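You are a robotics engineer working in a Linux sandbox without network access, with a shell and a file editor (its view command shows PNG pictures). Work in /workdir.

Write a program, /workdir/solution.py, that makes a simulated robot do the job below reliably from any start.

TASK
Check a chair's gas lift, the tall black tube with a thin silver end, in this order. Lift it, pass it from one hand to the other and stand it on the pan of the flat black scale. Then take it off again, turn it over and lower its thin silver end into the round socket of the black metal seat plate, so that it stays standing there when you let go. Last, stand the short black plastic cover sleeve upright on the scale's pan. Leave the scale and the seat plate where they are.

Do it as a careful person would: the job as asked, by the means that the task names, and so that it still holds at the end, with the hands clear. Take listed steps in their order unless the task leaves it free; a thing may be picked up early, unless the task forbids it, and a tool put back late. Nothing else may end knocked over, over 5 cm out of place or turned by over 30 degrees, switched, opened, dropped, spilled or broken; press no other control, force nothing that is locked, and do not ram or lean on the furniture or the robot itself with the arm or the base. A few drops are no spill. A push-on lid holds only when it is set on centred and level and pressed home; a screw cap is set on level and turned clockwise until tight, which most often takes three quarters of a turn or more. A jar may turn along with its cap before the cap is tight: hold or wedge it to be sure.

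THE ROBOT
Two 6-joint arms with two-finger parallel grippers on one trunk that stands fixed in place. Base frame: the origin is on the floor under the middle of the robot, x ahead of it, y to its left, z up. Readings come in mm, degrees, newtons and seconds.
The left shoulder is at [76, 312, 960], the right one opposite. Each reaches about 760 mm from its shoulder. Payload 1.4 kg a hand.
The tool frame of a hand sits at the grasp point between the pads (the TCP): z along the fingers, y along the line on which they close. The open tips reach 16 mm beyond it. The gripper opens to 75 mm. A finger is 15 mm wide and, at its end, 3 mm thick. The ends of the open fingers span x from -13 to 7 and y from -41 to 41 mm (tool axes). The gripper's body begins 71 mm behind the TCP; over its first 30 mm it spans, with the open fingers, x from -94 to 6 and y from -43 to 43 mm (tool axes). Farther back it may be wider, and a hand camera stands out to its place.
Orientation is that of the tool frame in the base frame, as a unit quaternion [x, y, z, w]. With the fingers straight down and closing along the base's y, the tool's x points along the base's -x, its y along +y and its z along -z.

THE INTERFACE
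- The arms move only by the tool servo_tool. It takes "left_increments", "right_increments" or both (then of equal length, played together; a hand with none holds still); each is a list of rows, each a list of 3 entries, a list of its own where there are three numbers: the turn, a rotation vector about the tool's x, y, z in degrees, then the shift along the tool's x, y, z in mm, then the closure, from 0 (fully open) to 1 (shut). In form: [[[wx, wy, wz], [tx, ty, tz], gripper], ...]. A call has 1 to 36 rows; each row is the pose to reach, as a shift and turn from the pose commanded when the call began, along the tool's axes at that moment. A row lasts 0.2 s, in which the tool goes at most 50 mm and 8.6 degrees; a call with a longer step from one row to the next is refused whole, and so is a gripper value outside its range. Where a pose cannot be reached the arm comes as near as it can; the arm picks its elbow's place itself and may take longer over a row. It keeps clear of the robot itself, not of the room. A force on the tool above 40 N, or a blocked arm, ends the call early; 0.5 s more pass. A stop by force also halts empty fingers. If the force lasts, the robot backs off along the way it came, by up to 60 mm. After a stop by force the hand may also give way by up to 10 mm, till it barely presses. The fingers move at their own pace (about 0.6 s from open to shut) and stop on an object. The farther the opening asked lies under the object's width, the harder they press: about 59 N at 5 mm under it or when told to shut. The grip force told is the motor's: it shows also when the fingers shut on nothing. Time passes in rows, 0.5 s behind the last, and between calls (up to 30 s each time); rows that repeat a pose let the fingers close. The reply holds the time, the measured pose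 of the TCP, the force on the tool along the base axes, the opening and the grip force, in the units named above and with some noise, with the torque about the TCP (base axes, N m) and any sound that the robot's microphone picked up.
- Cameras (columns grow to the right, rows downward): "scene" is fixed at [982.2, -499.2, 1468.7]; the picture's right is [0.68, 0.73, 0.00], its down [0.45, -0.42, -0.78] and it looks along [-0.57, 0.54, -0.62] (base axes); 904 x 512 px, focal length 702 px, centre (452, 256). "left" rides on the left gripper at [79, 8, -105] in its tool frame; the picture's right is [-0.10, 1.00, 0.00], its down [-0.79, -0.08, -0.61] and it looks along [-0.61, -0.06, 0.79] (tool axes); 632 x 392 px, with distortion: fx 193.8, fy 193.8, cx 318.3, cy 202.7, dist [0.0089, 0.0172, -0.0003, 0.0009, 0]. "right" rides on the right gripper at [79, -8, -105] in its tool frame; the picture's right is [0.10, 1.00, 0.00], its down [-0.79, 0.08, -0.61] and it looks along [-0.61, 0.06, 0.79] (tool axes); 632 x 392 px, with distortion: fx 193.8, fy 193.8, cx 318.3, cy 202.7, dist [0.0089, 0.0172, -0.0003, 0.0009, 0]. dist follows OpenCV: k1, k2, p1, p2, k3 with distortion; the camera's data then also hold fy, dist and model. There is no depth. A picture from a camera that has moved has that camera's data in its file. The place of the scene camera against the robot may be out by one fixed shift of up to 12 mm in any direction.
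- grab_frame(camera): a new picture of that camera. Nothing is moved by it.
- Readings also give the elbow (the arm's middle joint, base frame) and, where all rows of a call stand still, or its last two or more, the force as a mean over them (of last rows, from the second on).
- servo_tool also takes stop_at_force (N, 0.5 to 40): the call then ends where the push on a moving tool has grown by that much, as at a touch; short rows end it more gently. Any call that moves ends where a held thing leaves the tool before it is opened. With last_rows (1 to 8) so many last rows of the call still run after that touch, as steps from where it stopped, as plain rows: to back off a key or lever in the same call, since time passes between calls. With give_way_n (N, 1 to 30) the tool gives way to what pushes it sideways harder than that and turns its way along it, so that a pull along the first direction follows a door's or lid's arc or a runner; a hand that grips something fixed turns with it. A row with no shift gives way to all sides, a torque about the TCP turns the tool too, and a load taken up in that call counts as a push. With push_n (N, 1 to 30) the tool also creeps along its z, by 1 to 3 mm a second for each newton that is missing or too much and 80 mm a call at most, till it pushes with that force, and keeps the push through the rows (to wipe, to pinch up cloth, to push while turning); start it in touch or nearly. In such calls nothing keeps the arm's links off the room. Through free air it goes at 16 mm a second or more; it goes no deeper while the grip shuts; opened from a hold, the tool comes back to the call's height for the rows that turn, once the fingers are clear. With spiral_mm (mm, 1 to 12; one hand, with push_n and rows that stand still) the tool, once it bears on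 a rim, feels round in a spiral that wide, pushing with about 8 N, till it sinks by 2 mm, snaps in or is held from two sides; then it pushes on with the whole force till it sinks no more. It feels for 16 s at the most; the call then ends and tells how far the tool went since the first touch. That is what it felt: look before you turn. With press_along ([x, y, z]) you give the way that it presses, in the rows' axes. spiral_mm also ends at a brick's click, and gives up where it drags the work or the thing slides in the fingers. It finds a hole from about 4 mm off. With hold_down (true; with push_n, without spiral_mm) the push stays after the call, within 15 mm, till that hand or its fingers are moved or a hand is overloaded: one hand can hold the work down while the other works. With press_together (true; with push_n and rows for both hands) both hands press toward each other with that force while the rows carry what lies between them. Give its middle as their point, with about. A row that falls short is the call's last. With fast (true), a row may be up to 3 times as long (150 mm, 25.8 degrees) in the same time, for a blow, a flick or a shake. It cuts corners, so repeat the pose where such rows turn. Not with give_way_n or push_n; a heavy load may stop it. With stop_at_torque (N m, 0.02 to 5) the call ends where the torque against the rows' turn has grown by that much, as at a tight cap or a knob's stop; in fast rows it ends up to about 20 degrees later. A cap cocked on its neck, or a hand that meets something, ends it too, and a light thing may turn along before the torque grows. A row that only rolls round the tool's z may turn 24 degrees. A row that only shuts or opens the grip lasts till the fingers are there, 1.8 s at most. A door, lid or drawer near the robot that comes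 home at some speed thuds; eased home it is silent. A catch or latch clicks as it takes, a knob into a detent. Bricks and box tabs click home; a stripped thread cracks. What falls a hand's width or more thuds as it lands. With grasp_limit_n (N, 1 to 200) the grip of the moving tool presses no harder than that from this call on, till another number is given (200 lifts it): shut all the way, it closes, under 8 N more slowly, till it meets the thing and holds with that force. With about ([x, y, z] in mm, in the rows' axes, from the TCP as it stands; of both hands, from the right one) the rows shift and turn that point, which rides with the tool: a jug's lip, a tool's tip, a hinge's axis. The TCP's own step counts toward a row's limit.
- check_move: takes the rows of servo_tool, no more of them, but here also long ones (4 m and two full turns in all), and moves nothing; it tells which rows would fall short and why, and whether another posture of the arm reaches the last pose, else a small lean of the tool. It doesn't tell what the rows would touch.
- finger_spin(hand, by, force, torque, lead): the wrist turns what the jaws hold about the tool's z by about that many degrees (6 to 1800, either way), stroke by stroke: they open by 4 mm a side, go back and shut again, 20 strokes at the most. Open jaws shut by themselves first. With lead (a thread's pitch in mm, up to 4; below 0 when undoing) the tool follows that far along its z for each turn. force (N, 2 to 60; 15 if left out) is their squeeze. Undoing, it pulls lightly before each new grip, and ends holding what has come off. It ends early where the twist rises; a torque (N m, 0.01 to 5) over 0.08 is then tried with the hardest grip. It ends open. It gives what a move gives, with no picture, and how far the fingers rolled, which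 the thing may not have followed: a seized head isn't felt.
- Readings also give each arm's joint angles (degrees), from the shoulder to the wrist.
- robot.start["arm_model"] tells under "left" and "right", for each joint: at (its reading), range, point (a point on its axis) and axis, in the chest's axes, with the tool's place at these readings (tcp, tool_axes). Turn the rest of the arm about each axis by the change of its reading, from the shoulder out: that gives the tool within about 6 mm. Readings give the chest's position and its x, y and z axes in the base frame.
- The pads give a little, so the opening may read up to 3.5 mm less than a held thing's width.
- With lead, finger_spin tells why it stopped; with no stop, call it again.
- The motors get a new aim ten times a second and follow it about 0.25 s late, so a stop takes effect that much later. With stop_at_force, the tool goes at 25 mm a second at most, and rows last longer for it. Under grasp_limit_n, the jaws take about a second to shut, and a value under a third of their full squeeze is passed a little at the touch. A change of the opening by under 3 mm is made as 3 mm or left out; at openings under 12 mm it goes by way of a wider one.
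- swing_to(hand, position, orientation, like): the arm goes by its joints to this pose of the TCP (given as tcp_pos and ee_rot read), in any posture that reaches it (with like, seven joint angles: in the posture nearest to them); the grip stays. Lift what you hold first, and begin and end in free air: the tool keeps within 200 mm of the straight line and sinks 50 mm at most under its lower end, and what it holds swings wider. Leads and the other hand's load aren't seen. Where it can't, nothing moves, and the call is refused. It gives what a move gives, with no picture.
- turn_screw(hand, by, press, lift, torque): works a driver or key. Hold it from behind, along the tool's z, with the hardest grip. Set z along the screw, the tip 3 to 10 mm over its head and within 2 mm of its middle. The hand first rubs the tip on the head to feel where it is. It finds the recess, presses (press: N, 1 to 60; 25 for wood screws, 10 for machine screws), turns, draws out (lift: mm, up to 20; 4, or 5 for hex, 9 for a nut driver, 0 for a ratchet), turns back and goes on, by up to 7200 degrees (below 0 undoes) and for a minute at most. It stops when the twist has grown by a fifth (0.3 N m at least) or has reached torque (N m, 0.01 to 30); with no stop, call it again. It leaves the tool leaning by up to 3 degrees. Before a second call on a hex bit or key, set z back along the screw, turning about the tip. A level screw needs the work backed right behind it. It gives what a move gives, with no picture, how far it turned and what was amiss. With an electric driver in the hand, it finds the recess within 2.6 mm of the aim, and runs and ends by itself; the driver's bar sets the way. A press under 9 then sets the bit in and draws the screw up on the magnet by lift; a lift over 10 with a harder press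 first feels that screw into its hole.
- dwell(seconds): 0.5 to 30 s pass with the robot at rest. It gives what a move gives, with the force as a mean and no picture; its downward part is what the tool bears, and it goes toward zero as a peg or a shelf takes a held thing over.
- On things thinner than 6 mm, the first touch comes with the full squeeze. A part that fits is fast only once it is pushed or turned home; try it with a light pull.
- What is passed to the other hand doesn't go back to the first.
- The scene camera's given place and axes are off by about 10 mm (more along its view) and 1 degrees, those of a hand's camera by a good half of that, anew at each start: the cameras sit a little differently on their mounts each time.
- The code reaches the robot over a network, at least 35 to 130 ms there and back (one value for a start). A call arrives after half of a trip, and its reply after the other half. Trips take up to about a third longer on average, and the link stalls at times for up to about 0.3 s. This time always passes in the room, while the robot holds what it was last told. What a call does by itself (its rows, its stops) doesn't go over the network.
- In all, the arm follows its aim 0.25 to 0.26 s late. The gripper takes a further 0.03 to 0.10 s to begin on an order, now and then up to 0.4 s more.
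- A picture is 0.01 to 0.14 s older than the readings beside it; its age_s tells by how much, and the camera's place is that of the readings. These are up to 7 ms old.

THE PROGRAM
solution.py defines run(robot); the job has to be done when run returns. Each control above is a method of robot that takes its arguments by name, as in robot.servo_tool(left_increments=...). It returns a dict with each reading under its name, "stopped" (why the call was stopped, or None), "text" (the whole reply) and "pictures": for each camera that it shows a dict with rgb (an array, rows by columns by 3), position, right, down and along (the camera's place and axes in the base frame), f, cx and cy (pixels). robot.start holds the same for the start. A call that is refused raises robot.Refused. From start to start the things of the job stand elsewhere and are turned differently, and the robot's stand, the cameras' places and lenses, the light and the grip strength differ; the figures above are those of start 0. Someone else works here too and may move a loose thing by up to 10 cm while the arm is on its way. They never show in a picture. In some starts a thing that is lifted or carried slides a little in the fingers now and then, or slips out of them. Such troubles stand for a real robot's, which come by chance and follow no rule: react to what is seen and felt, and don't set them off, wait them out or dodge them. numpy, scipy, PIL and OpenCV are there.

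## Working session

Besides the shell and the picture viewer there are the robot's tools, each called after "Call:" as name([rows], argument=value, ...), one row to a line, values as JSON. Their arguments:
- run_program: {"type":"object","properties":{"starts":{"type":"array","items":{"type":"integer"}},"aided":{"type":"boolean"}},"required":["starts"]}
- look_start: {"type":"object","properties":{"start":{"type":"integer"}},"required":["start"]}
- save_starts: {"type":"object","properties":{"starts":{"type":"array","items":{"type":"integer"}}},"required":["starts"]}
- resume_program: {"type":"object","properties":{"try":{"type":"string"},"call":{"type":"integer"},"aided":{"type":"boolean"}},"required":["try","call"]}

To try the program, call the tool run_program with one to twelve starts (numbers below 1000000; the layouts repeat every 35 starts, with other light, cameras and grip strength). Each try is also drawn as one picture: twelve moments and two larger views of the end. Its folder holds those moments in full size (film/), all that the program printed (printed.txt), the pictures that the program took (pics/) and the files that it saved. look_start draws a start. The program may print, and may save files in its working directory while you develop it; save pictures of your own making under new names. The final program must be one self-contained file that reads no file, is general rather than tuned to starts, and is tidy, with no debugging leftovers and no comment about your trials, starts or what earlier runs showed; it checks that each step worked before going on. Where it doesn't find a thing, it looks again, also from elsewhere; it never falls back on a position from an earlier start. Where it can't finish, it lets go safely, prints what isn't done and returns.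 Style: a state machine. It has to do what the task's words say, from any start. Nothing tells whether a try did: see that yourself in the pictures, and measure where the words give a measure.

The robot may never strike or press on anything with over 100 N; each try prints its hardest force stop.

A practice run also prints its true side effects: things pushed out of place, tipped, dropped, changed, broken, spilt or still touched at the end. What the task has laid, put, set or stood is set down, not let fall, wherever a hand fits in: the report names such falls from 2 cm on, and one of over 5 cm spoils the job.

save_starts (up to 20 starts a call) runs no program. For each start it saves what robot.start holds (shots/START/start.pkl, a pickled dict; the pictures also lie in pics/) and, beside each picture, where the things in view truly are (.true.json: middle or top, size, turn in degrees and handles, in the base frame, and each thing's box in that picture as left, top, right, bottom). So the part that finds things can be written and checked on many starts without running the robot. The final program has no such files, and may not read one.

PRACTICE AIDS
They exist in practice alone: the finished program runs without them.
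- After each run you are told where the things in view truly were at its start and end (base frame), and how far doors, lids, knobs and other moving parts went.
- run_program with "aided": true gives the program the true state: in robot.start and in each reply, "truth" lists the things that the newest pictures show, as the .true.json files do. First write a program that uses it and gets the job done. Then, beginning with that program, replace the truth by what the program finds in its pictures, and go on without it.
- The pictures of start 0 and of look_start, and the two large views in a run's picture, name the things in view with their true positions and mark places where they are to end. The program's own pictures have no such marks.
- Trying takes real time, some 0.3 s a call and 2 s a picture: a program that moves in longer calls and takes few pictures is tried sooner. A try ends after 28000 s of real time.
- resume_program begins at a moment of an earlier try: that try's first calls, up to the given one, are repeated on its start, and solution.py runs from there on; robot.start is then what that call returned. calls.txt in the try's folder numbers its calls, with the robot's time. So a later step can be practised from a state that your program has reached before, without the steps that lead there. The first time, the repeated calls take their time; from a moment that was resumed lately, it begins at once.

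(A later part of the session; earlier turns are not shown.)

```bash
cd /workdir; cat src/h_job.py; cat dev/hooks.py; cat dev/rec.py; cat dev/replay.py dev/mock.py dev/show.sh dev/sub.py dev/ld.py
```

```text
# ---------------------------------------------------------------- the job

BY_THE_ROD = [(grip_of(240, 40, 8), 0)]
ROD_UP = [(grip_of(128, 18, -2), 0)]
ROD_DOWN = [(grip_of(112, dip, -2, flipped=True), 0) for dip in (18, 11)]
ROUND_THE_COVER = [(grip_of(height, dip, depth), (45 - dip) / 8 - depth)
                   for height, dip in ((36, 45), (44, 34), (52, 26), (58, 21)) for depth in (4, -4, -10, -15, -20, -25)]


class Job(Hands):
    """A state machine: each state is a method that gives the next one."""

    AGAINST_THE_ROOM = ([0, -10, -20, 15, 0, 0], [40, -10, -15, 25, 0, 0], [20, -5, -10, 40, 0, 0])

    def __init__(self, robot):
        super().__init__(robot)
        self.passed = self.weighed = self.seated = self.covered = False

    @property
    def lift(self):
        return self.world.things[Lift]

    def run(self):
        state = self.survey
        while state is not None:
            state = state()

    def survey(self):
        world = self.world
        world.register_scene()
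        for shape in world.missing():
            fit, T = world.find(shape, world.views["scene"])
            if fit > 0.4:
                world.rest(shape, T, 6)
        self.look()
        for arm in self.arms:
            pictures, postures = [self.robot.start["pictures"][arm.name]], list(self.AGAINST_THE_ROOM)
            while world.calibrate_mount(arm, pictures) < 0.88 and postures:
                self.go(arm, self.mirrored(arm, postures.pop()))
                pictures.append(self.robot.grab_frame(camera=arm.name)["pictures"][arm.name])
        world.map_table(world.views["scene"])
        for q in ([-10, 12, -5, 84, 0, 0], [25, 15, 0, 84, 0, 0]):
            self.go(self.right, self.mirrored(self.right, q))
            self.look(self.right)
            world.map_table(world.views["right"])
        return self.pick_up

    def pick_up(self):
        score, grip, spin = self.hold_for(self.left, self.lift, BY_THE_ROD)
        self.take(self.left, self.lift, grip, spin, 95)
        return self.pass_over

    def pan_places(self, shape, spins):
        """Places on the pan, and a cost that grows toward its edge."""
        spots = grid_of(*[np.linspace(-1, 1, 7) * (half - shape.RADIUS - 8) for half in Scale.PAN_SIZE / 2], [0])
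        places = np.array([spun(pose(None, apply(self.world.things[Scale].world(), Scale.PAN + spot)), spins) for spot in spots])
        return places.reshape(-1, 4, 4), np.repeat(np.linalg.norm(spots, axis=1) / 12, len(spins))

    def pass_over(self):
        giver, taker, lift, grip = self.left, self.right, self.lift, ROD_UP[0][0]
        places, cost = self.pan_places(lift.shape, SPINS[::2])
        T = places @ inverse(grip)
        score = rate(self.world, taker, [(T, (lift.shape, grip))], cost, skip=lift, other_q=self.mirrored(giver, self.PARKED))[0]
        above = raised(pose(None, places[(score - cost).argmax(), :3, 3]), 75)
        give, take = spun(above, SPINS[::3]) @ inverse(lift.local()), spun(above, SPINS) @ inverse(grip)
        ease_given, postures = rate(self.world, giver, [(give, giver.carried()), (backed(give, STANDOFF), None)])
        options = []
        for easy, q, cost in zip(ease_given, postures, strain(giver, give)):
            if easy > 0:
                stages = [(take, (lift.shape, grip)), (backed(take, STANDOFF), None), (raised(take, -75), (lift.shape, grip))]
                score = rate(self.world, taker, stages[1:2] + [(take, None)], gap=75, skip=lift, other_q=q)[0]
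                score = np.minimum(score, np.min([ease(taker, T, load)[1] for T, load in stages], axis=0))
                options.append(((np.minimum(score, easy) - strain(taker, take)).max() - cost, q))
        self.go(giver, max(options, key=lambda option: option[0])[1])
        self.look(giver)
        T = spun(lift.world(), SPINS) @ inverse(grip)
        score = rate(self.world, taker, [(T, None), (backed(T, STANDOFF), None)], gap=75, skip=lift)[0]
        score = np.minimum(score, np.minimum(*[ease(taker, raised(T, rise), (lift.shape, grip))[1] for rise in (0, -75)]))
        self.close_on(taker, lift, grip, SPINS[(score - strain(taker, T)).argmax()])
        giver.load = None
        play({giver: giver.shift_load(0.0), taker: taker.shift_load(1.0)})
        giver.grip(0.0)
        giver.line(backed(giver.hand.world(), STANDOFF))
        self.look(taker, giver)
        self.make_sure_of(lift)
        self.passed = True
        return self.weigh

    def weigh(self):
        arm = self.right
        place = self.place_for(arm, *self.pan_places(self.lift.shape, SPINS))
        q = arm.posture_for(place @ inverse(self.lift.local()))[0]
        self.watch(self.left, apply(place, grid_of([0], [0], [5, 40, 80, 120])), q, [self.world.scene.world()[:3, 3]])
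        self.put(arm, place, self.left)
        arm.robot.dwell(seconds=2.0)
        self.look(*self.arms)
        self.make_sure_of(self.lift)
        self.weighed = True
        return self.take_off

    def take_off(self):
        score, grip, spin = self.hold_for(self.right, self.lift, ROD_UP)
        self.take(self.right, self.lift, grip, spin, 70)
        self.park(self.left)
        return self.lay_down

    def lay_down(self):
        arm, world, shape = self.right, self.world, self.lift.shape
        spots = world.cells[world.elbow_room(world.cells) > 30][::2]
        places = np.tile(lying(shape, np.arange(0, 360, 7.5)), (len(spots), 1, 1, 1))
        places[..., :3, 3] += spots[:, None]
        places = places.reshape(-1, 4, 4)
        along = places[:, None, :3, 3] + np.array([10, 70, 130, 185, 280])[:, None] * places[:, None, :3, 2]
        room = world.elbow_room(along)
        keep = room[:, :4].min(1) > 30
        places, cost = places[keep], np.maximum(90 - room[keep, :4].min(1), 0) / 12 + np.maximum(40 - room[keep, 4], 0) / 15
        options = []
        for lean in LEANS[:3]:
            T, grip = spun(places, lean) @ inverse(ROD_DOWN[0][0]), ROD_DOWN[0][0]
            options.append(np.minimum(ease(arm, T)[1], ease(arm, raised(T, HOVER), (shape, grip))[1]) - abs(lean) / 3)
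        cost = cost + np.maximum(ENOUGH - np.max(options, axis=0), 0)
        keep = np.argsort(cost)[:4000]
        spin = self.spin_of(arm)
        places = np.concatenate([spun(places[keep], spin + lean) for lean in LEANS])
        cost = np.concatenate([cost[keep] + abs(lean) / 3 for lean in LEANS])
        self.put(arm, self.place_for(arm, places, cost))
        self.make_sure_of(self.lift)
        return self.regrasp

    def spin_of(self, arm):
        """The spin about a held thing's axis that brings its x into line with the fingers."""
        fingers = arm.load.local()[2, :3]
        return -np.degrees(np.arctan2(fingers[1], fingers[0]))

    def regrasp(self):
        score, grip, spin = self.hold_for(self.right, self.lift, ROD_DOWN[:1])
        self.take(self.right, self.lift, grip, spin, 60)
        return self.insert

    def seat(self, tip_height):
        """The lift's pose head down over the socket, with its tip at a height over the table."""
        return pose(None, apply(self.world.things[Plate].world(), Plate.SOCKET) + (tip_height + Lift.LENGTH) * UP) @ HEAD_DOWN

    def insert(self):
        arm, lift, world = self.right, self.lift, self.world
        T = spun(self.seat(Plate.FLOOR_HEIGHT), SPINS) @ inverse(lift.local())
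        stages = [(raised(T, 45), arm.carried()), (raised(T, 75), arm.carried()), (backed(T, STANDOFF), None)]
        score, postures = rate(world, arm, stages, gap=75)
        best = (score - strain(arm, T)).argmax()

        def goal(tip_height):
            return spun(self.seat(tip_height), SPINS[best]) @ inverse(lift.local())

        def tip():
            return apply(lift.world(), Lift.LENGTH * UP) - apply(self.seat(0), Lift.LENGTH * UP)

        points = apply(self.seat(Plate.RIM_HEIGHT), grid_of([0], [0], [30, 80, 130, 180, 240, 290]))
        self.watch(self.left, points, postures[best], [world.scene.world()[:3, 3]])
        self.go(arm, arm.posture_for(goal(Plate.RIM_HEIGHT + HOVER))[0])
        self.look(*self.arms)
        self.make_sure_of(world.things[Plate])
        for attempt in range(5):
            arm.line(goal(Plate.RIM_HEIGHT + 7), mm=10)
            for _ in range(4):
                self.look(*self.arms)
                if np.linalg.norm(tip()[:2]) < 0.9 and abs(tip()[2] - Plate.RIM_HEIGHT - 7) < 3:
                    break
                arm.settle(goal(Plate.RIM_HEIGHT + 7), 0.6, apply(lift.local(), Lift.LENGTH * UP), tries=2)
            arm.shake_to(arm.posture_for(goal(Plate.RIM_HEIGHT - 12))[0], 0.7, 24)
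            self.look(*self.arms)
            if tip()[2] < Plate.RIM_HEIGHT - 7:
                break
        else:
            raise Trouble("the rod doesn't find the socket")
        arm.shake_to(arm.posture_for(goal(Plate.FLOOR_HEIGHT - 2))[0], 0.7, 24)
        self.look(*self.arms)
        self.hand_over_weight(arm)
        self.look(*self.arms)
        self.let_go(arm, self.seat(Plate.FLOOR_HEIGHT))
        self.look(*self.arms)
        self.seated = True
        return self.fetch_cover

    def fetch_cover(self):
        for arm in self.arms[::-1]:
            self.park(arm)
        cover = self.world.things[Cover]
        arm, (score, grip, spin) = max(((arm, self.hold_for(arm, cover, ROUND_THE_COVER)) for arm in self.arms), key=lambda a: a[1][0])
        self.take(arm, cover, grip, spin, 35)
        self.put(arm, self.place_for(arm, *self.pan_places(cover.shape, SPINS)))
        self.park(arm)
        self.look()


def run(robot):
    Job(robot).run()

# ---- development hooks
import traceback as _tb, functools as _ft
np.set_printoptions(suppress=True,linewidth=200,precision=1)
import builtins as _bi
_dbg=[]
def print(*a): _dbg.append(' '.join(map(str,a)))
def _f(v): return '['+' '.join(f'{x:.1f}' for x in np.ravel(v))+']'
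_look=World.look
def _hook_look(W,*c):
    t0=_tm.process_time(); _look(W,*c); r=W.robot; n=len(r.log)-1
    tr={}
    for e in r.log[-len(c)-1:]:
        for t in e[2].get('truth',[]): tr[t['name']]=t
    s=f'  L{n} '+''.join(x[0] for x in W.views)+' '+' '.join(k.name[:2]+':'+'/'.join(f'{a*100:.0f}({b:.0f})' for a,b in [W.shown(b,[v]) for v in W.views.values()]) for k,b in W.things.items())
    for k,name,mid in((Lift,'gas lift',145),(Cover,'gas lift cover',31)):
        if k in W.things and (k is Lift or W.things[k].parent):
            b=W.things[k]; T=b.world(); p=apply(T,[0,0,mid]); s+=f' | {_f(p)} tilt {angle_between(T[:3,2],UP):.1f}'
            if name in tr: s+=f" err {_f(p-tr[name]['centre'])} {tr[name]['tilt']}"
            if b.parent: G=inverse(b.local()); s+=f' s {G[2,3]:.1f} dip {-np.degrees(np.arcsin(G[2,2])):.1f} dep {G[:2,3]@unit(G[:2,2]):.1f}'
            if k is Lift and T[2,2]<-.9: s+=' tip '+_f(apply(T,[0,0,290])-apply(W.things[Plate].world(),Plate.SOCKET))
    print(s+f' {_tm.process_time()-t0:.1f}s')
    cv2.imwrite(f'v{n:03d}.jpg',np.hstack([cv2.copyMakeBorder(draw(v,W.sightings,z=1),0,512-v.rgb.shape[0],0,0,0) for v in W.views.values()])[...,::-1])
World.look=_hook_look
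def _wrap(cls,name,after=None,before=None):
    f=getattr(cls,name)
    @_ft.wraps(f)
    def g(s,*a,**k):
        if before: before(s,*a)
        out=f(s,*a,**k)
        if after: after(s,out,*a)
        return out
    setattr(cls,name,g)
def _pose_err(a,T): D=inverse(T)@a.hand.world(); return _f(D[:3,3])+_f(rotvec(D[:3,:3]))
_wrap(Arm,'line',lambda a,o,T,*r:print(f'  {len(a.robot.log)-1} line',a.name,_pose_err(a,T)))
_wrap(Arm,'shake_to',lambda a,o,q,*r:print(f'  {len(a.robot.log)-1} shake',a.name,_pose_err(a,a.pose_at(q))))
_wrap(Arm,'grip',lambda a,o,c:print(f'  {len(a.robot.log)-1} grip',a.name,c,a.gap))
_wrap(Hands,'go',lambda s,o,a,q:print(f'  {len(a.robot.log)-1} go',a.name,_f(q),_pose_err(a,a.pose_at(q))))
_wrap(Hands,'hold_for',lambda s,o,a,*r:print('  hold',a.name,round(o[0],1),None if o[1] is None else _f(inverse(o[1])[:3,3])))
_wrap(World,'find',lambda s,o,sh,*r:print('  find',sh.name,round(o[0],2),None if o[1] is None else _f(o[1][:3,3])+_f(o[1][:3,2])))
_wrap(World,'calibrate_mount',lambda s,o,a,v:print('  mount',a.name,round(o,2),_f(a.mount.root@a.mount.z)))
for _n,_m in list(vars(Job).items()):
    if callable(_m) and _m.__code__.co_argcount==1 and _n not in('run',) and not _n.startswith('_'): _wrap(Job,_n,before=lambda s,_n=_n:print('STATE',_n,len(s.left.robot.log)-1,'t',max(e[2].get('t',0) for e in s.left.robot.log)))
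def run(robot):
    robot=Recorder(robot); job=None
    try:
        job=Job(robot); job.run()
    except Exception: print('  '+_tb.format_exc()); print('EXC',_tb.format_exc().splitlines()[-1])
    finally:
        robot.save()
        if job:
            W=job.world; cv2.imwrite('bare.png',W.bare.reshape(len(np.unique(W.cells[:,1])),-1).T[::-1,::-1].astype(np.uint8)*255)
            for a in job.arms: print(a.name,'law',_f(a.law.T*10),'err',_f(a.error))
            print('done',[job.passed,job.weighed,job.seated,job.covered])
        open('dbg.txt','w').write('\n'.join(_dbg)+'\n')
        _bi.print('\n'.join(l[:160] for l in _dbg if not l.startswith((' ','STATE','left law','right law')))[-600:])

# ---- development recorder
import pickle as _pk, time as _tm
class Recorder:
    def __init__(s, robot):
        s._r = robot; s.start = robot.start; s.Refused = robot.Refused; s.log = [('start', {}, s._slim(robot.start), None)]; s.tag=None
    def _slim(s, out):
        o = {k: v for k, v in out.items() if k != 'pictures'}
        o['pictures'] = {}
        for c, p in dict(out.get('pictures') or {}).items():
            o['pictures'][c] = dict(p)
        return o
    def __getattr__(s, name):
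        f = getattr(s._r, name)
        def g(*a, **k):
            t=_tm.time(); out = f(*a, **k)
            o = s._slim(out); o['real']=_tm.time()-t
            s.log.append((name, k, o, s.tag))
            return out
        return g
    def save(s, name='log.pkl'):
        _pk.dump(s.log, open(name, 'wb'))
"""replay(run): runs the current sources against the logged replies; returns the job at the point of divergence/end"""
from base import *
import sys,os,traceback
class End(Exception): pass
class Replay:
    class Refused(Exception): pass
    def __init__(s,log,stop=None): s.all=log; s.start=log[0][2]; s.log=[log[0]]; s.stop=stop or len(log)
    def __getattr__(s,name):
        def g(**k):
            i=len(s.log)
            if i>=min(len(s.all),s.stop): raise End(f'end at {i}')
            if s.all[i][0]!=name or (name=='grab_frame' and s.all[i][1]!=k): raise End(f'diverged at {i}: {name} vs {s.all[i][0]}')
            s.log.append(s.all[i]); return s.all[i][2]
        return g
def replay(run,stop=None,own=True,hooks=False):
    d=glob.glob(f'/workdir/runs/{run}*')[0]
    src=open(d+'/solution.py').read() if own else open('/workdir/solution.py').read()
    if not hooks: src=src[:src.index('# ---- development hooks')]
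    G={}; os.makedirs('/tmp/rp',exist_ok=True); os.chdir('/tmp/rp'); open('/tmp/rp/sol.py','w').write(src); exec(compile(src,'/tmp/rp/sol.py','exec'),G)
    r=Replay(load(run),stop); J=G['Job'](r); loc=[]
    try: J.run()
    except Exception as e:
        print('replay:',repr(e)); loc=[f.f_locals for f,_ in traceback.walk_tb(e.__traceback__)]
    return J,G,loc
from base import *
for f in sorted(glob.glob('/workdir/src/[d-h]_*.py')): exec(open(f).read())
class FakeRobot:
    def __init__(s,st): s.start=start(st)
def mock(st):
    J=Job(FakeRobot(st)); W=J.world; T=truth(st)
    for k in T: W.rest(SH[k],T[k],.5)
    for a in J.arms: a.q=a.aim=J.mirrored(a,J.PARKED); a.place_hand()
    return J,W,J.left,J.right
#!/bin/sh
# show.sh RUN FROM TO : debug lines
sed -n "/$2/,/$3/p" /workdir/runs/$1*/dbg.txt | grep -v '^$' | sed 's/ [0-9.]*s$//' | cut -c1-${W:-230}
def sub(f,a,b,n=1):
    f='/workdir/src/'+f if '/' not in f else f
    s=open(f).read(); assert s.count(a)>=1,(f,a); open(f,'w').write(s.replace(a,b) if n==0 else s.replace(a,b,n))
import pickle,glob,numpy as np,cv2
np.set_printoptions(precision=2,suppress=True,linewidth=170)
def load(run):
    f=glob.glob(f'/workdir/runs/{run}*/**/log.pkl',recursive=True)[0]; return pickle.load(open(f,'rb'))
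def pics(log): return [(i,c,p) for i,(n,k,o,t) in enumerate(log) for c,p in o['pictures'].items()]
def sheet(ims,name,cols=3,z=1,g=1.0):
    h=max(i.shape[0] for i in ims); w=max(i.shape[1] for i in ims); rows=(len(ims)+cols-1)//cols
    S=np.zeros((rows*h,cols*w,3),np.uint8)
    for k,i in enumerate(ims): S[k//cols*h:k//cols*h+i.shape[0],k%cols*w:k%cols*w+i.shape[1]]=i
    S=((S/255.)**g*255).astype(np.uint8)
    if z!=1: S=cv2.resize(S,None,fx=z,fy=z,interpolation=cv2.INTER_CUBIC if z>1 else cv2.INTER_AREA)
    cv2.imwrite('/workdir/pics/'+name+'.png',S[...,::-1])
```

```bash
cd /workdir; ls runs; W=190 sh dev/show.sh 008 'STATE survey' 'done' | head -120
```

```text
003_start0
004_start6
005_start6
006_start11
007_start5
008_start5
009_start11
009_start13
009_start15
009_start27
009_start3
009_start6sed: can't read /workdir/runs/008*/dbg.txt: No such file or directory
```

View /workdir/runs/008_start5/film.png

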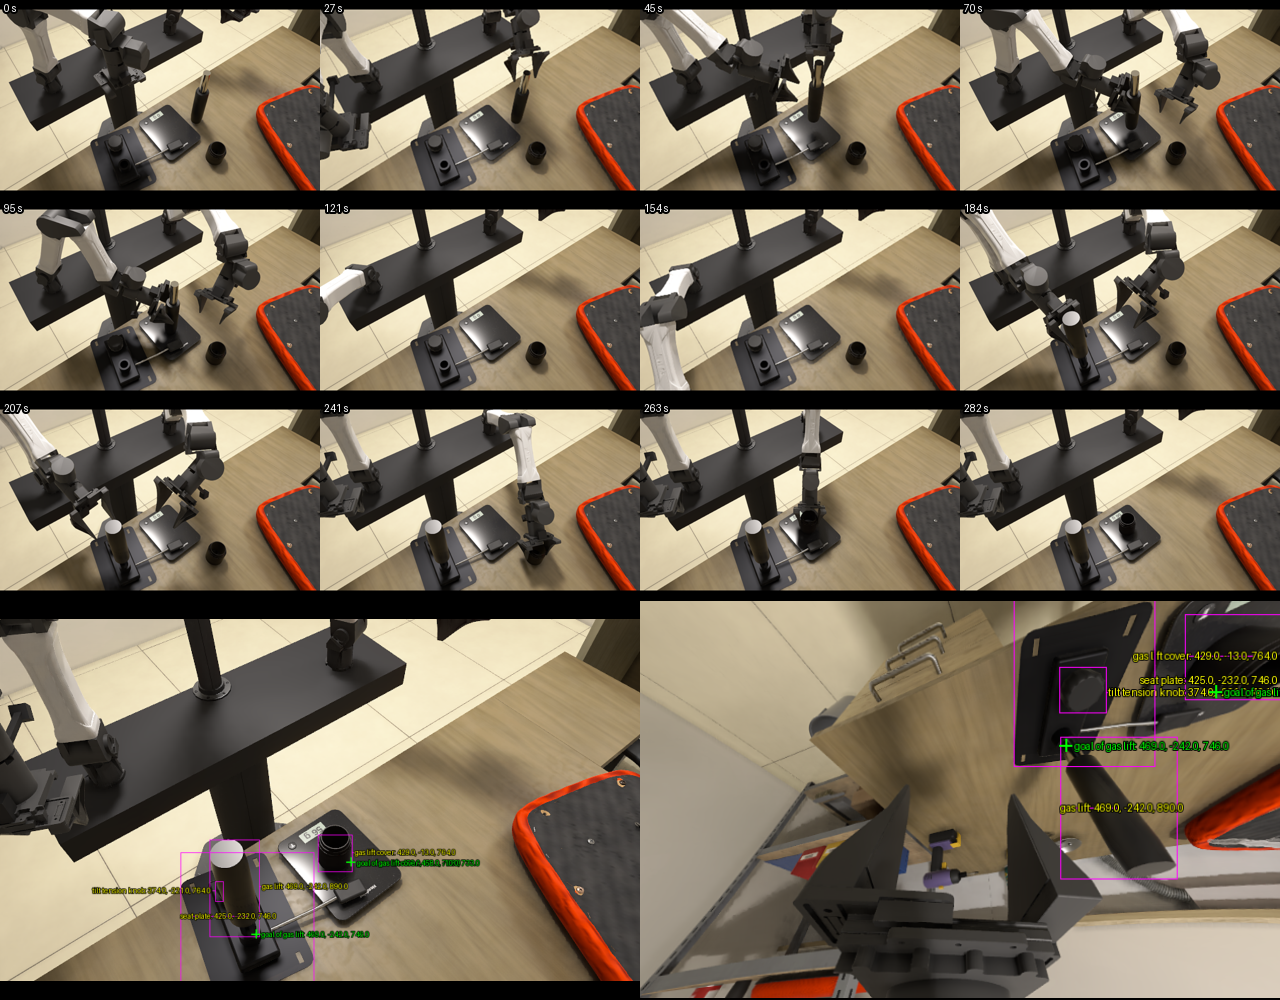

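```bash
cd /workdir; W=200 sh dev/show.sh 009_start6 'STATE survey' 'done' | cut -c1-175 | head -130
```

```text
STATE survey 0 t 0.0
  find seat plate 0.9 [475.0 -268.1 715.0][0.0 0.0 1.0]
  find scale 0.82 [474.7 40.9 715.0][0.0 0.0 1.0]
  find gas lift 0.78 [442.5 258.7 715.0][0.0 0.0 1.0]
  find cover sleeve 0.77 [761.3 47.2 715.0][0.0 0.0 1.0]
  L2 s se:98(274) sc:97(135) ga:97(96) co:99(85) | [443.0 257.5 860.0] tilt 0.0 err [0.0 0.5 0.0] 0
  mount left 0.92 [1.5 3.6 -11.8 0.5 -0.1 -0.2]
  mount right 0.5 [-1.7 -5.1 -5.5 0.2 -0.0 -0.1]
  3 go right [-20.0 -5.0 -10.0 40.0 -0.0 -0.0] [2.0 -0.2 0.9][-0.0 0.4 0.0]
  mount right 0.93 [-12.6 1.0 14.6 -0.5 -0.1 -0.1]
  5 go right [10.0 12.0 -5.0 84.0 -0.0 -0.0] [-0.4 0.1 -0.0][0.2 -0.2 0.1]
  L7 sr se:98(274)/93(269) sc:97(135)/97(69) ga:97(96)/92(138) co:99(86)/96(15) | [443.0 257.5 860.0] tilt 0.0 err [0.0 0.5 0.0] 0
  8 go right [-25.0 15.0 0.0 84.0 -0.0 -0.0] [1.4 -1.3 0.8][0.1 0.3 0.0]
  L10 sr se:98(272)/93(243) sc:97(135)/97(112) ga:97(97)/0(0) co:99(86)/97(90) | [443.0 257.4 860.0] tilt 0.0 err [-0.0 0.4 0.0] 0
STATE pick_up 10 t 18.1
  hold left 14.3 [6.1 0.0 234.9]
  11 go left [-6.6 -19.7 39.2 20.5 0.4 -0.4] [1.8 -0.7 0.5][0.2 0.3 -0.2]
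  L13 sl se:98(272)/91(107) sc:97(135)/99(81) ga:97(97)/92(91) co:99(86)/96(52) | [443.0 257.3 860.0] tilt 0.0 err [0.0 0.3 0.0] 0
  14 shake left [0.1 0.4 0.2][-0.1 0.0 0.1]
  15 line left [0.2 0.3 0.5][-0.1 0.3 0.1]
  L17 sl se:98(272)/87(106) sc:97(134)/99(92) ga:98(98)/87(107) co:99(86)/97(57) | [443.0 257.5 860.0] tilt 0.0 err [0.0 0.5 0.0] 0
  18 line left [0.8 -0.1 -0.4][-0.1 0.1 -0.0]
  L20 sl se:98(273)/82(113) sc:97(134)/99(95) ga:98(93)/85(104) co:99(86)/97(59) | [443.0 257.4 860.0] tilt 0.0 err [0.0 0.4 0.0] 0
  21 grip left 1.0 27.3
  23 line left [2.1 0.2 2.8][-0.0 -0.0 -0.0]
  L25 sl se:98(273)/92(93) sc:97(136)/99(54) ga:97(107)/83(101) co:99(86)/97(57) | [445.5 256.9 951.9] tilt 0.0 err [0.5 -0.1 -0.1] 0 s 234.2 dip 39.9 dep 6.2
STATE pass_over 25 t 37.3
  26 go left [-28.4 21.7 -12.6 33.7 -10.6 9.0] [-2.4 -2.9 -4.2][0.4 0.1 0.0]
  L28 sl se:98(274)/87(206) sc:97(118)/0(0) ga:90(105)/86(101) co:99(85)/97(60) | [489.9 36.6 952.9] tilt 0.6 err [-0.1 0.6 -0.1] 0 s 233.6 dip 39.6 dep 5.8
  29 go right [32.6 7.8 42.4 -34.4 10.6 -1.6] [0.9 0.9 1.3][-0.2 0.2 0.3]
  L32 srl se:97(274)/0(0)/90(89) sc:90(103)/0(0)/0(0) ga:91(102)/74(175)/82(102) co:99(86)/95(55)/98(57) | [489.9 36.8 952.5] tilt 0.5 err [-0.1 0.8 -1.5] 0 s 234.0 dip 39.6 d
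  33 shake right [0.4 -0.7 0.2][0.2 0.2 -0.2]
  34 line right [0.3 0.6 -0.0][-0.1 0.1 -0.0]
  L37 srl se:98(275)/0(0)/61(50) sc:97(100)/0(0)/0(0) ga:91(92)/71(163)/80(91) co:99(85)/93(36)/97(59) | [490.0 36.6 952.7] tilt 0.4 err [0.0 0.6 -1.3] 0 s 234.2 dip 39.6 dep 
  38 line right [-2.3 0.5 -0.8][-0.2 -0.5 -0.1]
  L41 srl se:97(274)/0(0)/0(0) sc:97(97)/0(0)/0(0) ga:84(71)/69(146)/65(73) co:99(85)/94(35)/98(56) | [490.0 36.5 952.8] tilt 0.4 err [-1.0 0.5 -1.2] 0 s 234.3 dip 39.7 dep 5.
  42 grip right 1.0 49.7
  44 grip left 0.0 74.6
  45 line left [-2.1 2.7 1.5][-0.4 -0.4 0.1]
  L48 srl se:97(273)/0(0)/59(96) sc:94(116)/0(0)/0(0) ga:84(76)/71(89)/70(55) co:99(85)/96(36)/99(51) | [489.8 36.5 952.4] tilt 0.3 err [-0.2 1.5 -0.6] 0 s 132.4 dip 18.1 dep 
STATE weigh 48 t 66.0
  49 go left [-51.1 12.0 35.4 27.8 56.0 -70.0] [0.1 1.1 0.2][-0.0 -0.0 0.3]
  50 go right [37.8 27.1 26.2 -39.6 0.4 1.5] [-0.0 0.5 -2.1][0.1 0.4 -0.1]
  L53 srl se:97(273)/0(0)/0(0) sc:97(89)/0(0)/92(147) ga:82(79)/71(89)/76(115) co:99(86)/91(65)/96(24) | [504.5 38.1 925.7] tilt 0.4 err [-0.5 0.1 -0.3] 0 s 131.3 dip 17.8 dep
  54 line right [-2.5 -0.3 1.3][-0.1 -0.2 0.0]
  L57 srl se:97(274)/0(0)/0(0) sc:89(67)/0(0)/85(123) ga:70(76)/72(88)/82(113) co:99(86)/90(84)/98(20) | [508.2 41.2 894.5] tilt 0.2 err [0.2 0.2 -0.5] 0 s 130.7 dip 17.7 dep 
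  58 shake right [-1.3 -0.1 0.0][0.0 -0.6 0.1]
  59 line right [-1.6 0.1 0.3][0.0 -0.4 0.1]
  61 shake right [0.0 0.1 -0.0][-0.0 0.0 -0.0]
  L64 srl se:97(273)/0(0)/0(0) sc:97(57)/0(0)/81(127) ga:67(78)/73(88)/82(108) co:99(87)/86(102)/97(21) | [505.9 40.8 877.5] tilt 0.3 err [-0.1 -0.2 -0.5] 0 s 130.7 dip 17.6 d
  65 grip right 0.0 74.6
  66 line right [-0.5 1.3 -0.3][0.1 0.2 0.0]
  L69 srl se:98(272)/0(0)/0(0) sc:88(81)/100(13)/90(127) ga:85(96)/84(156)/76(123) co:99(86)/90(102)/96(19) | [506.8 41.4 878.0] tilt 0.0 err [-0.2 0.4 0.0] 0
  L73 slr se:98(273)/0(0)/0(0) sc:86(83)/92(130)/100(9) ga:86(96)/78(124)/84(157) co:99(86)/95(20)/90(102) | [506.8 41.4 878.0] tilt 0.0 err [-0.2 0.4 0.0] 0
STATE take_off 73 t 96.1
  hold right 14.8 [-1.9 0.0 128.6]
  73 go right [37.6 21.7 45.4 -52.9 0.6 1.8] [-2.1 2.3 -1.6][0.1 -0.4 -0.3]
  L75 sr se:98(273)/0(0) sc:88(83)/99(9) ga:85(95)/85(156) co:99(85)/90(102) | [506.9 41.4 878.0] tilt 0.0 err [-0.1 0.4 0.0] 0
  76 line right [-0.5 1.1 0.0][-0.2 -0.4 -0.1]
  L78 sr se:97(274)/0(0) sc:94(48)/54(1) ga:80(85)/83(162) co:99(86)/90(109) | [506.9 41.2 878.0] tilt 0.0 err [-0.1 0.2 0.0] 0
  79 line right [-1.2 0.0 0.4][-0.1 -0.1 0.0]
  L81 sr se:97(276)/0(0) sc:98(51)/0(0) ga:75(69)/76(145) co:99(86)/89(109) | [506.9 41.0 878.0] tilt 0.0 err [-0.1 -0.0 0.0] 0
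  82 grip right 1.0 49.7
  84 line right [6.2 -0.0 2.3][-0.1 0.5 -0.1]
  L86 sr se:97(273)/0(0) sc:91(107)/0(0) ga:83(82)/68(92) co:99(85)/92(58) | [506.7 42.0 939.3] tilt 0.7 err [-0.3 0.0 0.3] 1 s 130.2 dip 18.5 dep -0.6
  87 go left [25.0 -5.0 5.0 80.0 0.0 0.0] [-0.3 0.5 -0.7][-0.3 -0.7 -0.4]
STATE lay_down 87 t 112.0
  89 go right [-48.7 63.4 -35.1 58.9 16.6 87.2] [2.3 -3.2 -5.5][0.5 0.7 0.4]
  L91 sr se:98(273)/85(38) sc:97(134)/0(0) ga:0(0)/89(99) co:99(85)/0(0) | [450.4 -624.5 790.9] tilt 94.3 err [-2.6 -2.5 -3.1] 89 s 129.5 dip 16.5 dep -3.3
  92 line right [0.1 4.5 -1.7][-1.3 0.1 -0.3]
  L94 sr se:98(273)/0(0) sc:97(135)/0(0) ga:0(0)/91(99) co:99(85)/0(0) | [443.5 -630.9 755.1] tilt 89.9 err [-3.5 -2.9 -4.9] 85 s 129.0 dip 16.7 dep -3.7
  95 shake right [-0.7 -1.1 1.9][0.5 -0.1 0.2]
  96 line right [1.4 4.6 -6.3][-1.0 -0.1 -0.4]
  98 shake right [-0.1 1.2 0.2][-0.4 -0.0 -0.1]
  L100 sr se:98(273)/0(0) sc:97(134)/0(0) ga:0(0)/39(98) co:99(86)/0(0) | [442.2 -630.5 735.3] tilt 90.1 err [-3.8 -2.5 -4.7] 90 s 129.6 dip 16.0 dep -2.7
  101 grip right 0.0 74.6
  102 line right [-0.2 0.6 1.9][0.1 0.0 -0.1]
  L104 sr se:98(273)/0(0) sc:97(135)/0(0) ga:0(0)/94(152) co:99(85)/0(0) | [442.2 -631.5 739.3] tilt 90.4 err [-5.8 -1.5 -0.7] 90
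STATE regrasp 104 t 143.3
  hold right 7.1 [-1.9 -0.0 111.4]
  105 go right [-24.2 66.8 -44.3 65.4 -19.0 -66.2] [0.7 -3.2 -4.4][1.0 -0.3 0.6]
  L107 sr se:98(272)/95(115) sc:97(135)/0(0) ga:0(0)/74(201) co:99(85)/0(0) | [445.9 -633.4 738.4] tilt 90.8 err [-2.1 -3.4 -1.6] 90
  108 shake right [0.5 -1.2 -1.6][0.2 0.0 0.1]
  109 line right [-1.5 1.4 2.9][0.1 0.1 -0.3]
  L111 sr se:98(272)/91(75) sc:97(135)/0(0) ga:0(0)/85(190) co:99(85)/0(0) | [445.9 -633.6 738.7] tilt 90.6 err [-2.1 -3.6 -1.3] 90
  112 line right [-0.9 -0.7 0.2][0.2 -0.4 -0.2]
  L114 sr se:98(273)/92(45) sc:97(135)/0(0) ga:0(0)/87(152) co:99(85)/0(0) | [445.9 -633.0 739.0] tilt 90.5 err [-2.1 -3.0 -1.0] 90
  115 grip right 1.0 49.7
  117 line right [-1.6 3.0 6.4][-0.6 0.1 -0.2]
  L119 sr se:98(274)/94(110) sc:97(134)/0(0) ga:0(0)/89(91) co:99(85)/0(0) | [446.3 -633.7 793.7] tilt 91.3 err [-0.7 -3.7 2.7] 90 s 110.9 dip -18.6 dep 0.1
STATE insert 119 t 164.9
  120 go left [-37.6 48.6 -40.3 38.1 -39.8 32.8] [-2.5 2.3 -0.1][0.0 -0.6 0.6]
  121 go right [2.6 -24.6 59.2 -18.2 1.5 0.1] [-6.6 1.7 -0.5][-0.7 -0.6 -0.0]
  L124 slr se:98(229)/87(137)/0(0) sc:95(96)/0(0)/0(0) ga:59(106)/91(64)/91(90) co:99(86)/0(0)/95(86) | [427.2 -278.8 958.5] tilt 177.2 err [0.2 -0.8 2.5] 177 s 112.6 dip -17.
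  125 line right [3.1 -1.0 0.5][0.4 0.8 -0.3]
  L128 slr se:98(209)/89(128)/0(0) sc:97(107)/0(0)/0(0) ga:52(108)/89(96)/91(91) co:99(86)/0(0)/88(89) | [429.8 -276.6 926.6] tilt 179.1 err [0.8 -0.6 1.6] 179 s 112.8 dip -17
  129 shake right [0.7 -0.5 -0.7][0.3 -0.4 0.0]
  130 shake right [0.7 1.0 -0.7][-0.1 0.0 -0.3]
  L133 slr se:97(209)/88(130)/0(0) sc:96(107)/0(0)/0(0) ga:54(110)/91(91)/91(91) co:99(85)/0(0)/89(93) | [429.1 -276.5 928.6] tilt 179.7 err [0.1 -0.5 2.6] 180 s 112.8 dip -17
  134 shake right [1.3 -0.6 -0.4][0.3 0.3 -0.1]
  135 shake right [-0.6 -0.4 0.1][-0.2 -0.1 0.2]
  L138 slr se:97(214)/88(126)/0(0) sc:96(106)/0(0)/0(0) ga:47(102)/91(91)/90(91) co:99(86)/0(0)/91(89) | [430.6 -275.6 929.5] tilt 179.8 err [0.6 -0.6 1.5] 180 s 112.9 dip -17
  139 shake right [0.4 -0.4 0.7][0.2 0.1 0.0]
  140 shake right [-1.9 -0.4 0.3][-0.1 -0.3 0.1]
  L143 slr se:96(213)/91(124)/0(0) sc:96(106)/0(0)/0(0) ga:52(106)/89(93)/90(91) co:99(86)/0(0)/88(90) | [431.7 -277.3 930.7] tilt 179.7 err [0.7 -0.3 1.7] 180 s 112.8 dip -17
  144 shake right [-0.3 0.8 0.1][-0.1 0.0 -0.0]
  145 shake right [0.6 0.3 -0.7][-0.0 0.0 0.1]
  146 shake right [-2.3 -0.5 0.9][0.0 -0.1 -0.1]
  L149 slr se:98(194)/93(107)/0(0) sc:96(105)/0(0)/0(0) ga:50(105)/89(121)/91(93) co:99(85)/0(0)/88(87) | [432.3 -276.7 911.9] tilt 179.8 err [0.3 -0.7 0.9] 180 s 112.7 dip -1
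  150 shake right [-2.1 -0.8 0.1][-0.0 -0.0 0.0]
  L153 slr se:99(191)/93(107)/0(0) sc:96(105)/0(0)/0(0) ga:53(95)/88(112)/90(93) co:99(86)/0(0)/84(83) | [431.5 -276.6 891.6] tilt 179.8 err [0.5 -0.6 0.6] 180 s 112.8 dip -16
  155 shake right [0.2 -0.2 -0.1][-0.1 0.0 0.1]
  L158 slr se:98(192)/93(107)/0(0) sc:96(106)/0(0)/99(4) ga:53(101)/89(108)/90(92) co:99(86)/0(0)/83(82) | [431.1 -276.5 890.8] tilt 180.0 err [0.1 -0.5 0.8] 180 s 112.8 dip -
  159 grip right 0.0 74.6
  160 line right [-2.6 -0.2 -1.4][0.1 -0.5 0.3]
  L163 slr se:98(197)/93(108)/0(0) sc:96(109)/0(0)/94(56) ga:58(116)/91(120)/93(205) co:99(86)/0(0)/88(75) | [431.2 -276.7 891.0] tilt 180.0 err [0.2 -0.7 1.0] 180 tip [0.2 -0
STATE fetch_cover 163 t 234.7
  164 go right [-25.0 -5.0 5.0 80.0 -0.0 -0.0] [-2.0 -0.1 4.3][-0.4 0.8 0.1]
  165 go left [25.0 -5.0 5.0 80.0 0.0 0.0] [3.1 0.2 1.0][-0.2 0.6 -0.4]
  hold left -13.5 [-9.3 0.0 61.6]
  hold right -inf None
  166 go left [-19.5 66.1 -18.6 -24.2 0.4 -0.9] [-1.6 -1.4 -0.4][0.2 0.1 0.2]
  L168 sl se:98(197)/0(0) sc:97(124)/0(0) ga:57(116)/0(0) co:99(87)/86(127) | [431.1 -276.6 891.0] tilt 180.0 err [0.1 -0.6 1.0] 180 tip [0.0 -0.2 31.0]
  169 shake left [6.0 0.2 0.9][-0.0 0.4 0.0]
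  170 shake left [1.9 -0.4 -0.1][-0.0 0.3 0.0]
  171 line left [-5.9 -1.2 -0.4][-0.0 -0.5 -0.0]
  L173 sl se:98(197)/0(0) sc:95(134)/0(0) ga:57(119)/0(0) co:99(77)/83(145) | [431.0 -276.5 891.0] tilt 180.0 err [-0.0 -0.5 1.0] 180 tip [-0.1 -0.1 31.0]
  174 shake left [2.1 0.3 0.5][0.0 0.2 0.0]
  175 shake left [-0.2 0.4 0.8][-0.1 -0.3 0.0]
  176 line left [10.5 0.4 -1.0][-0.2 1.5 0.1]
```

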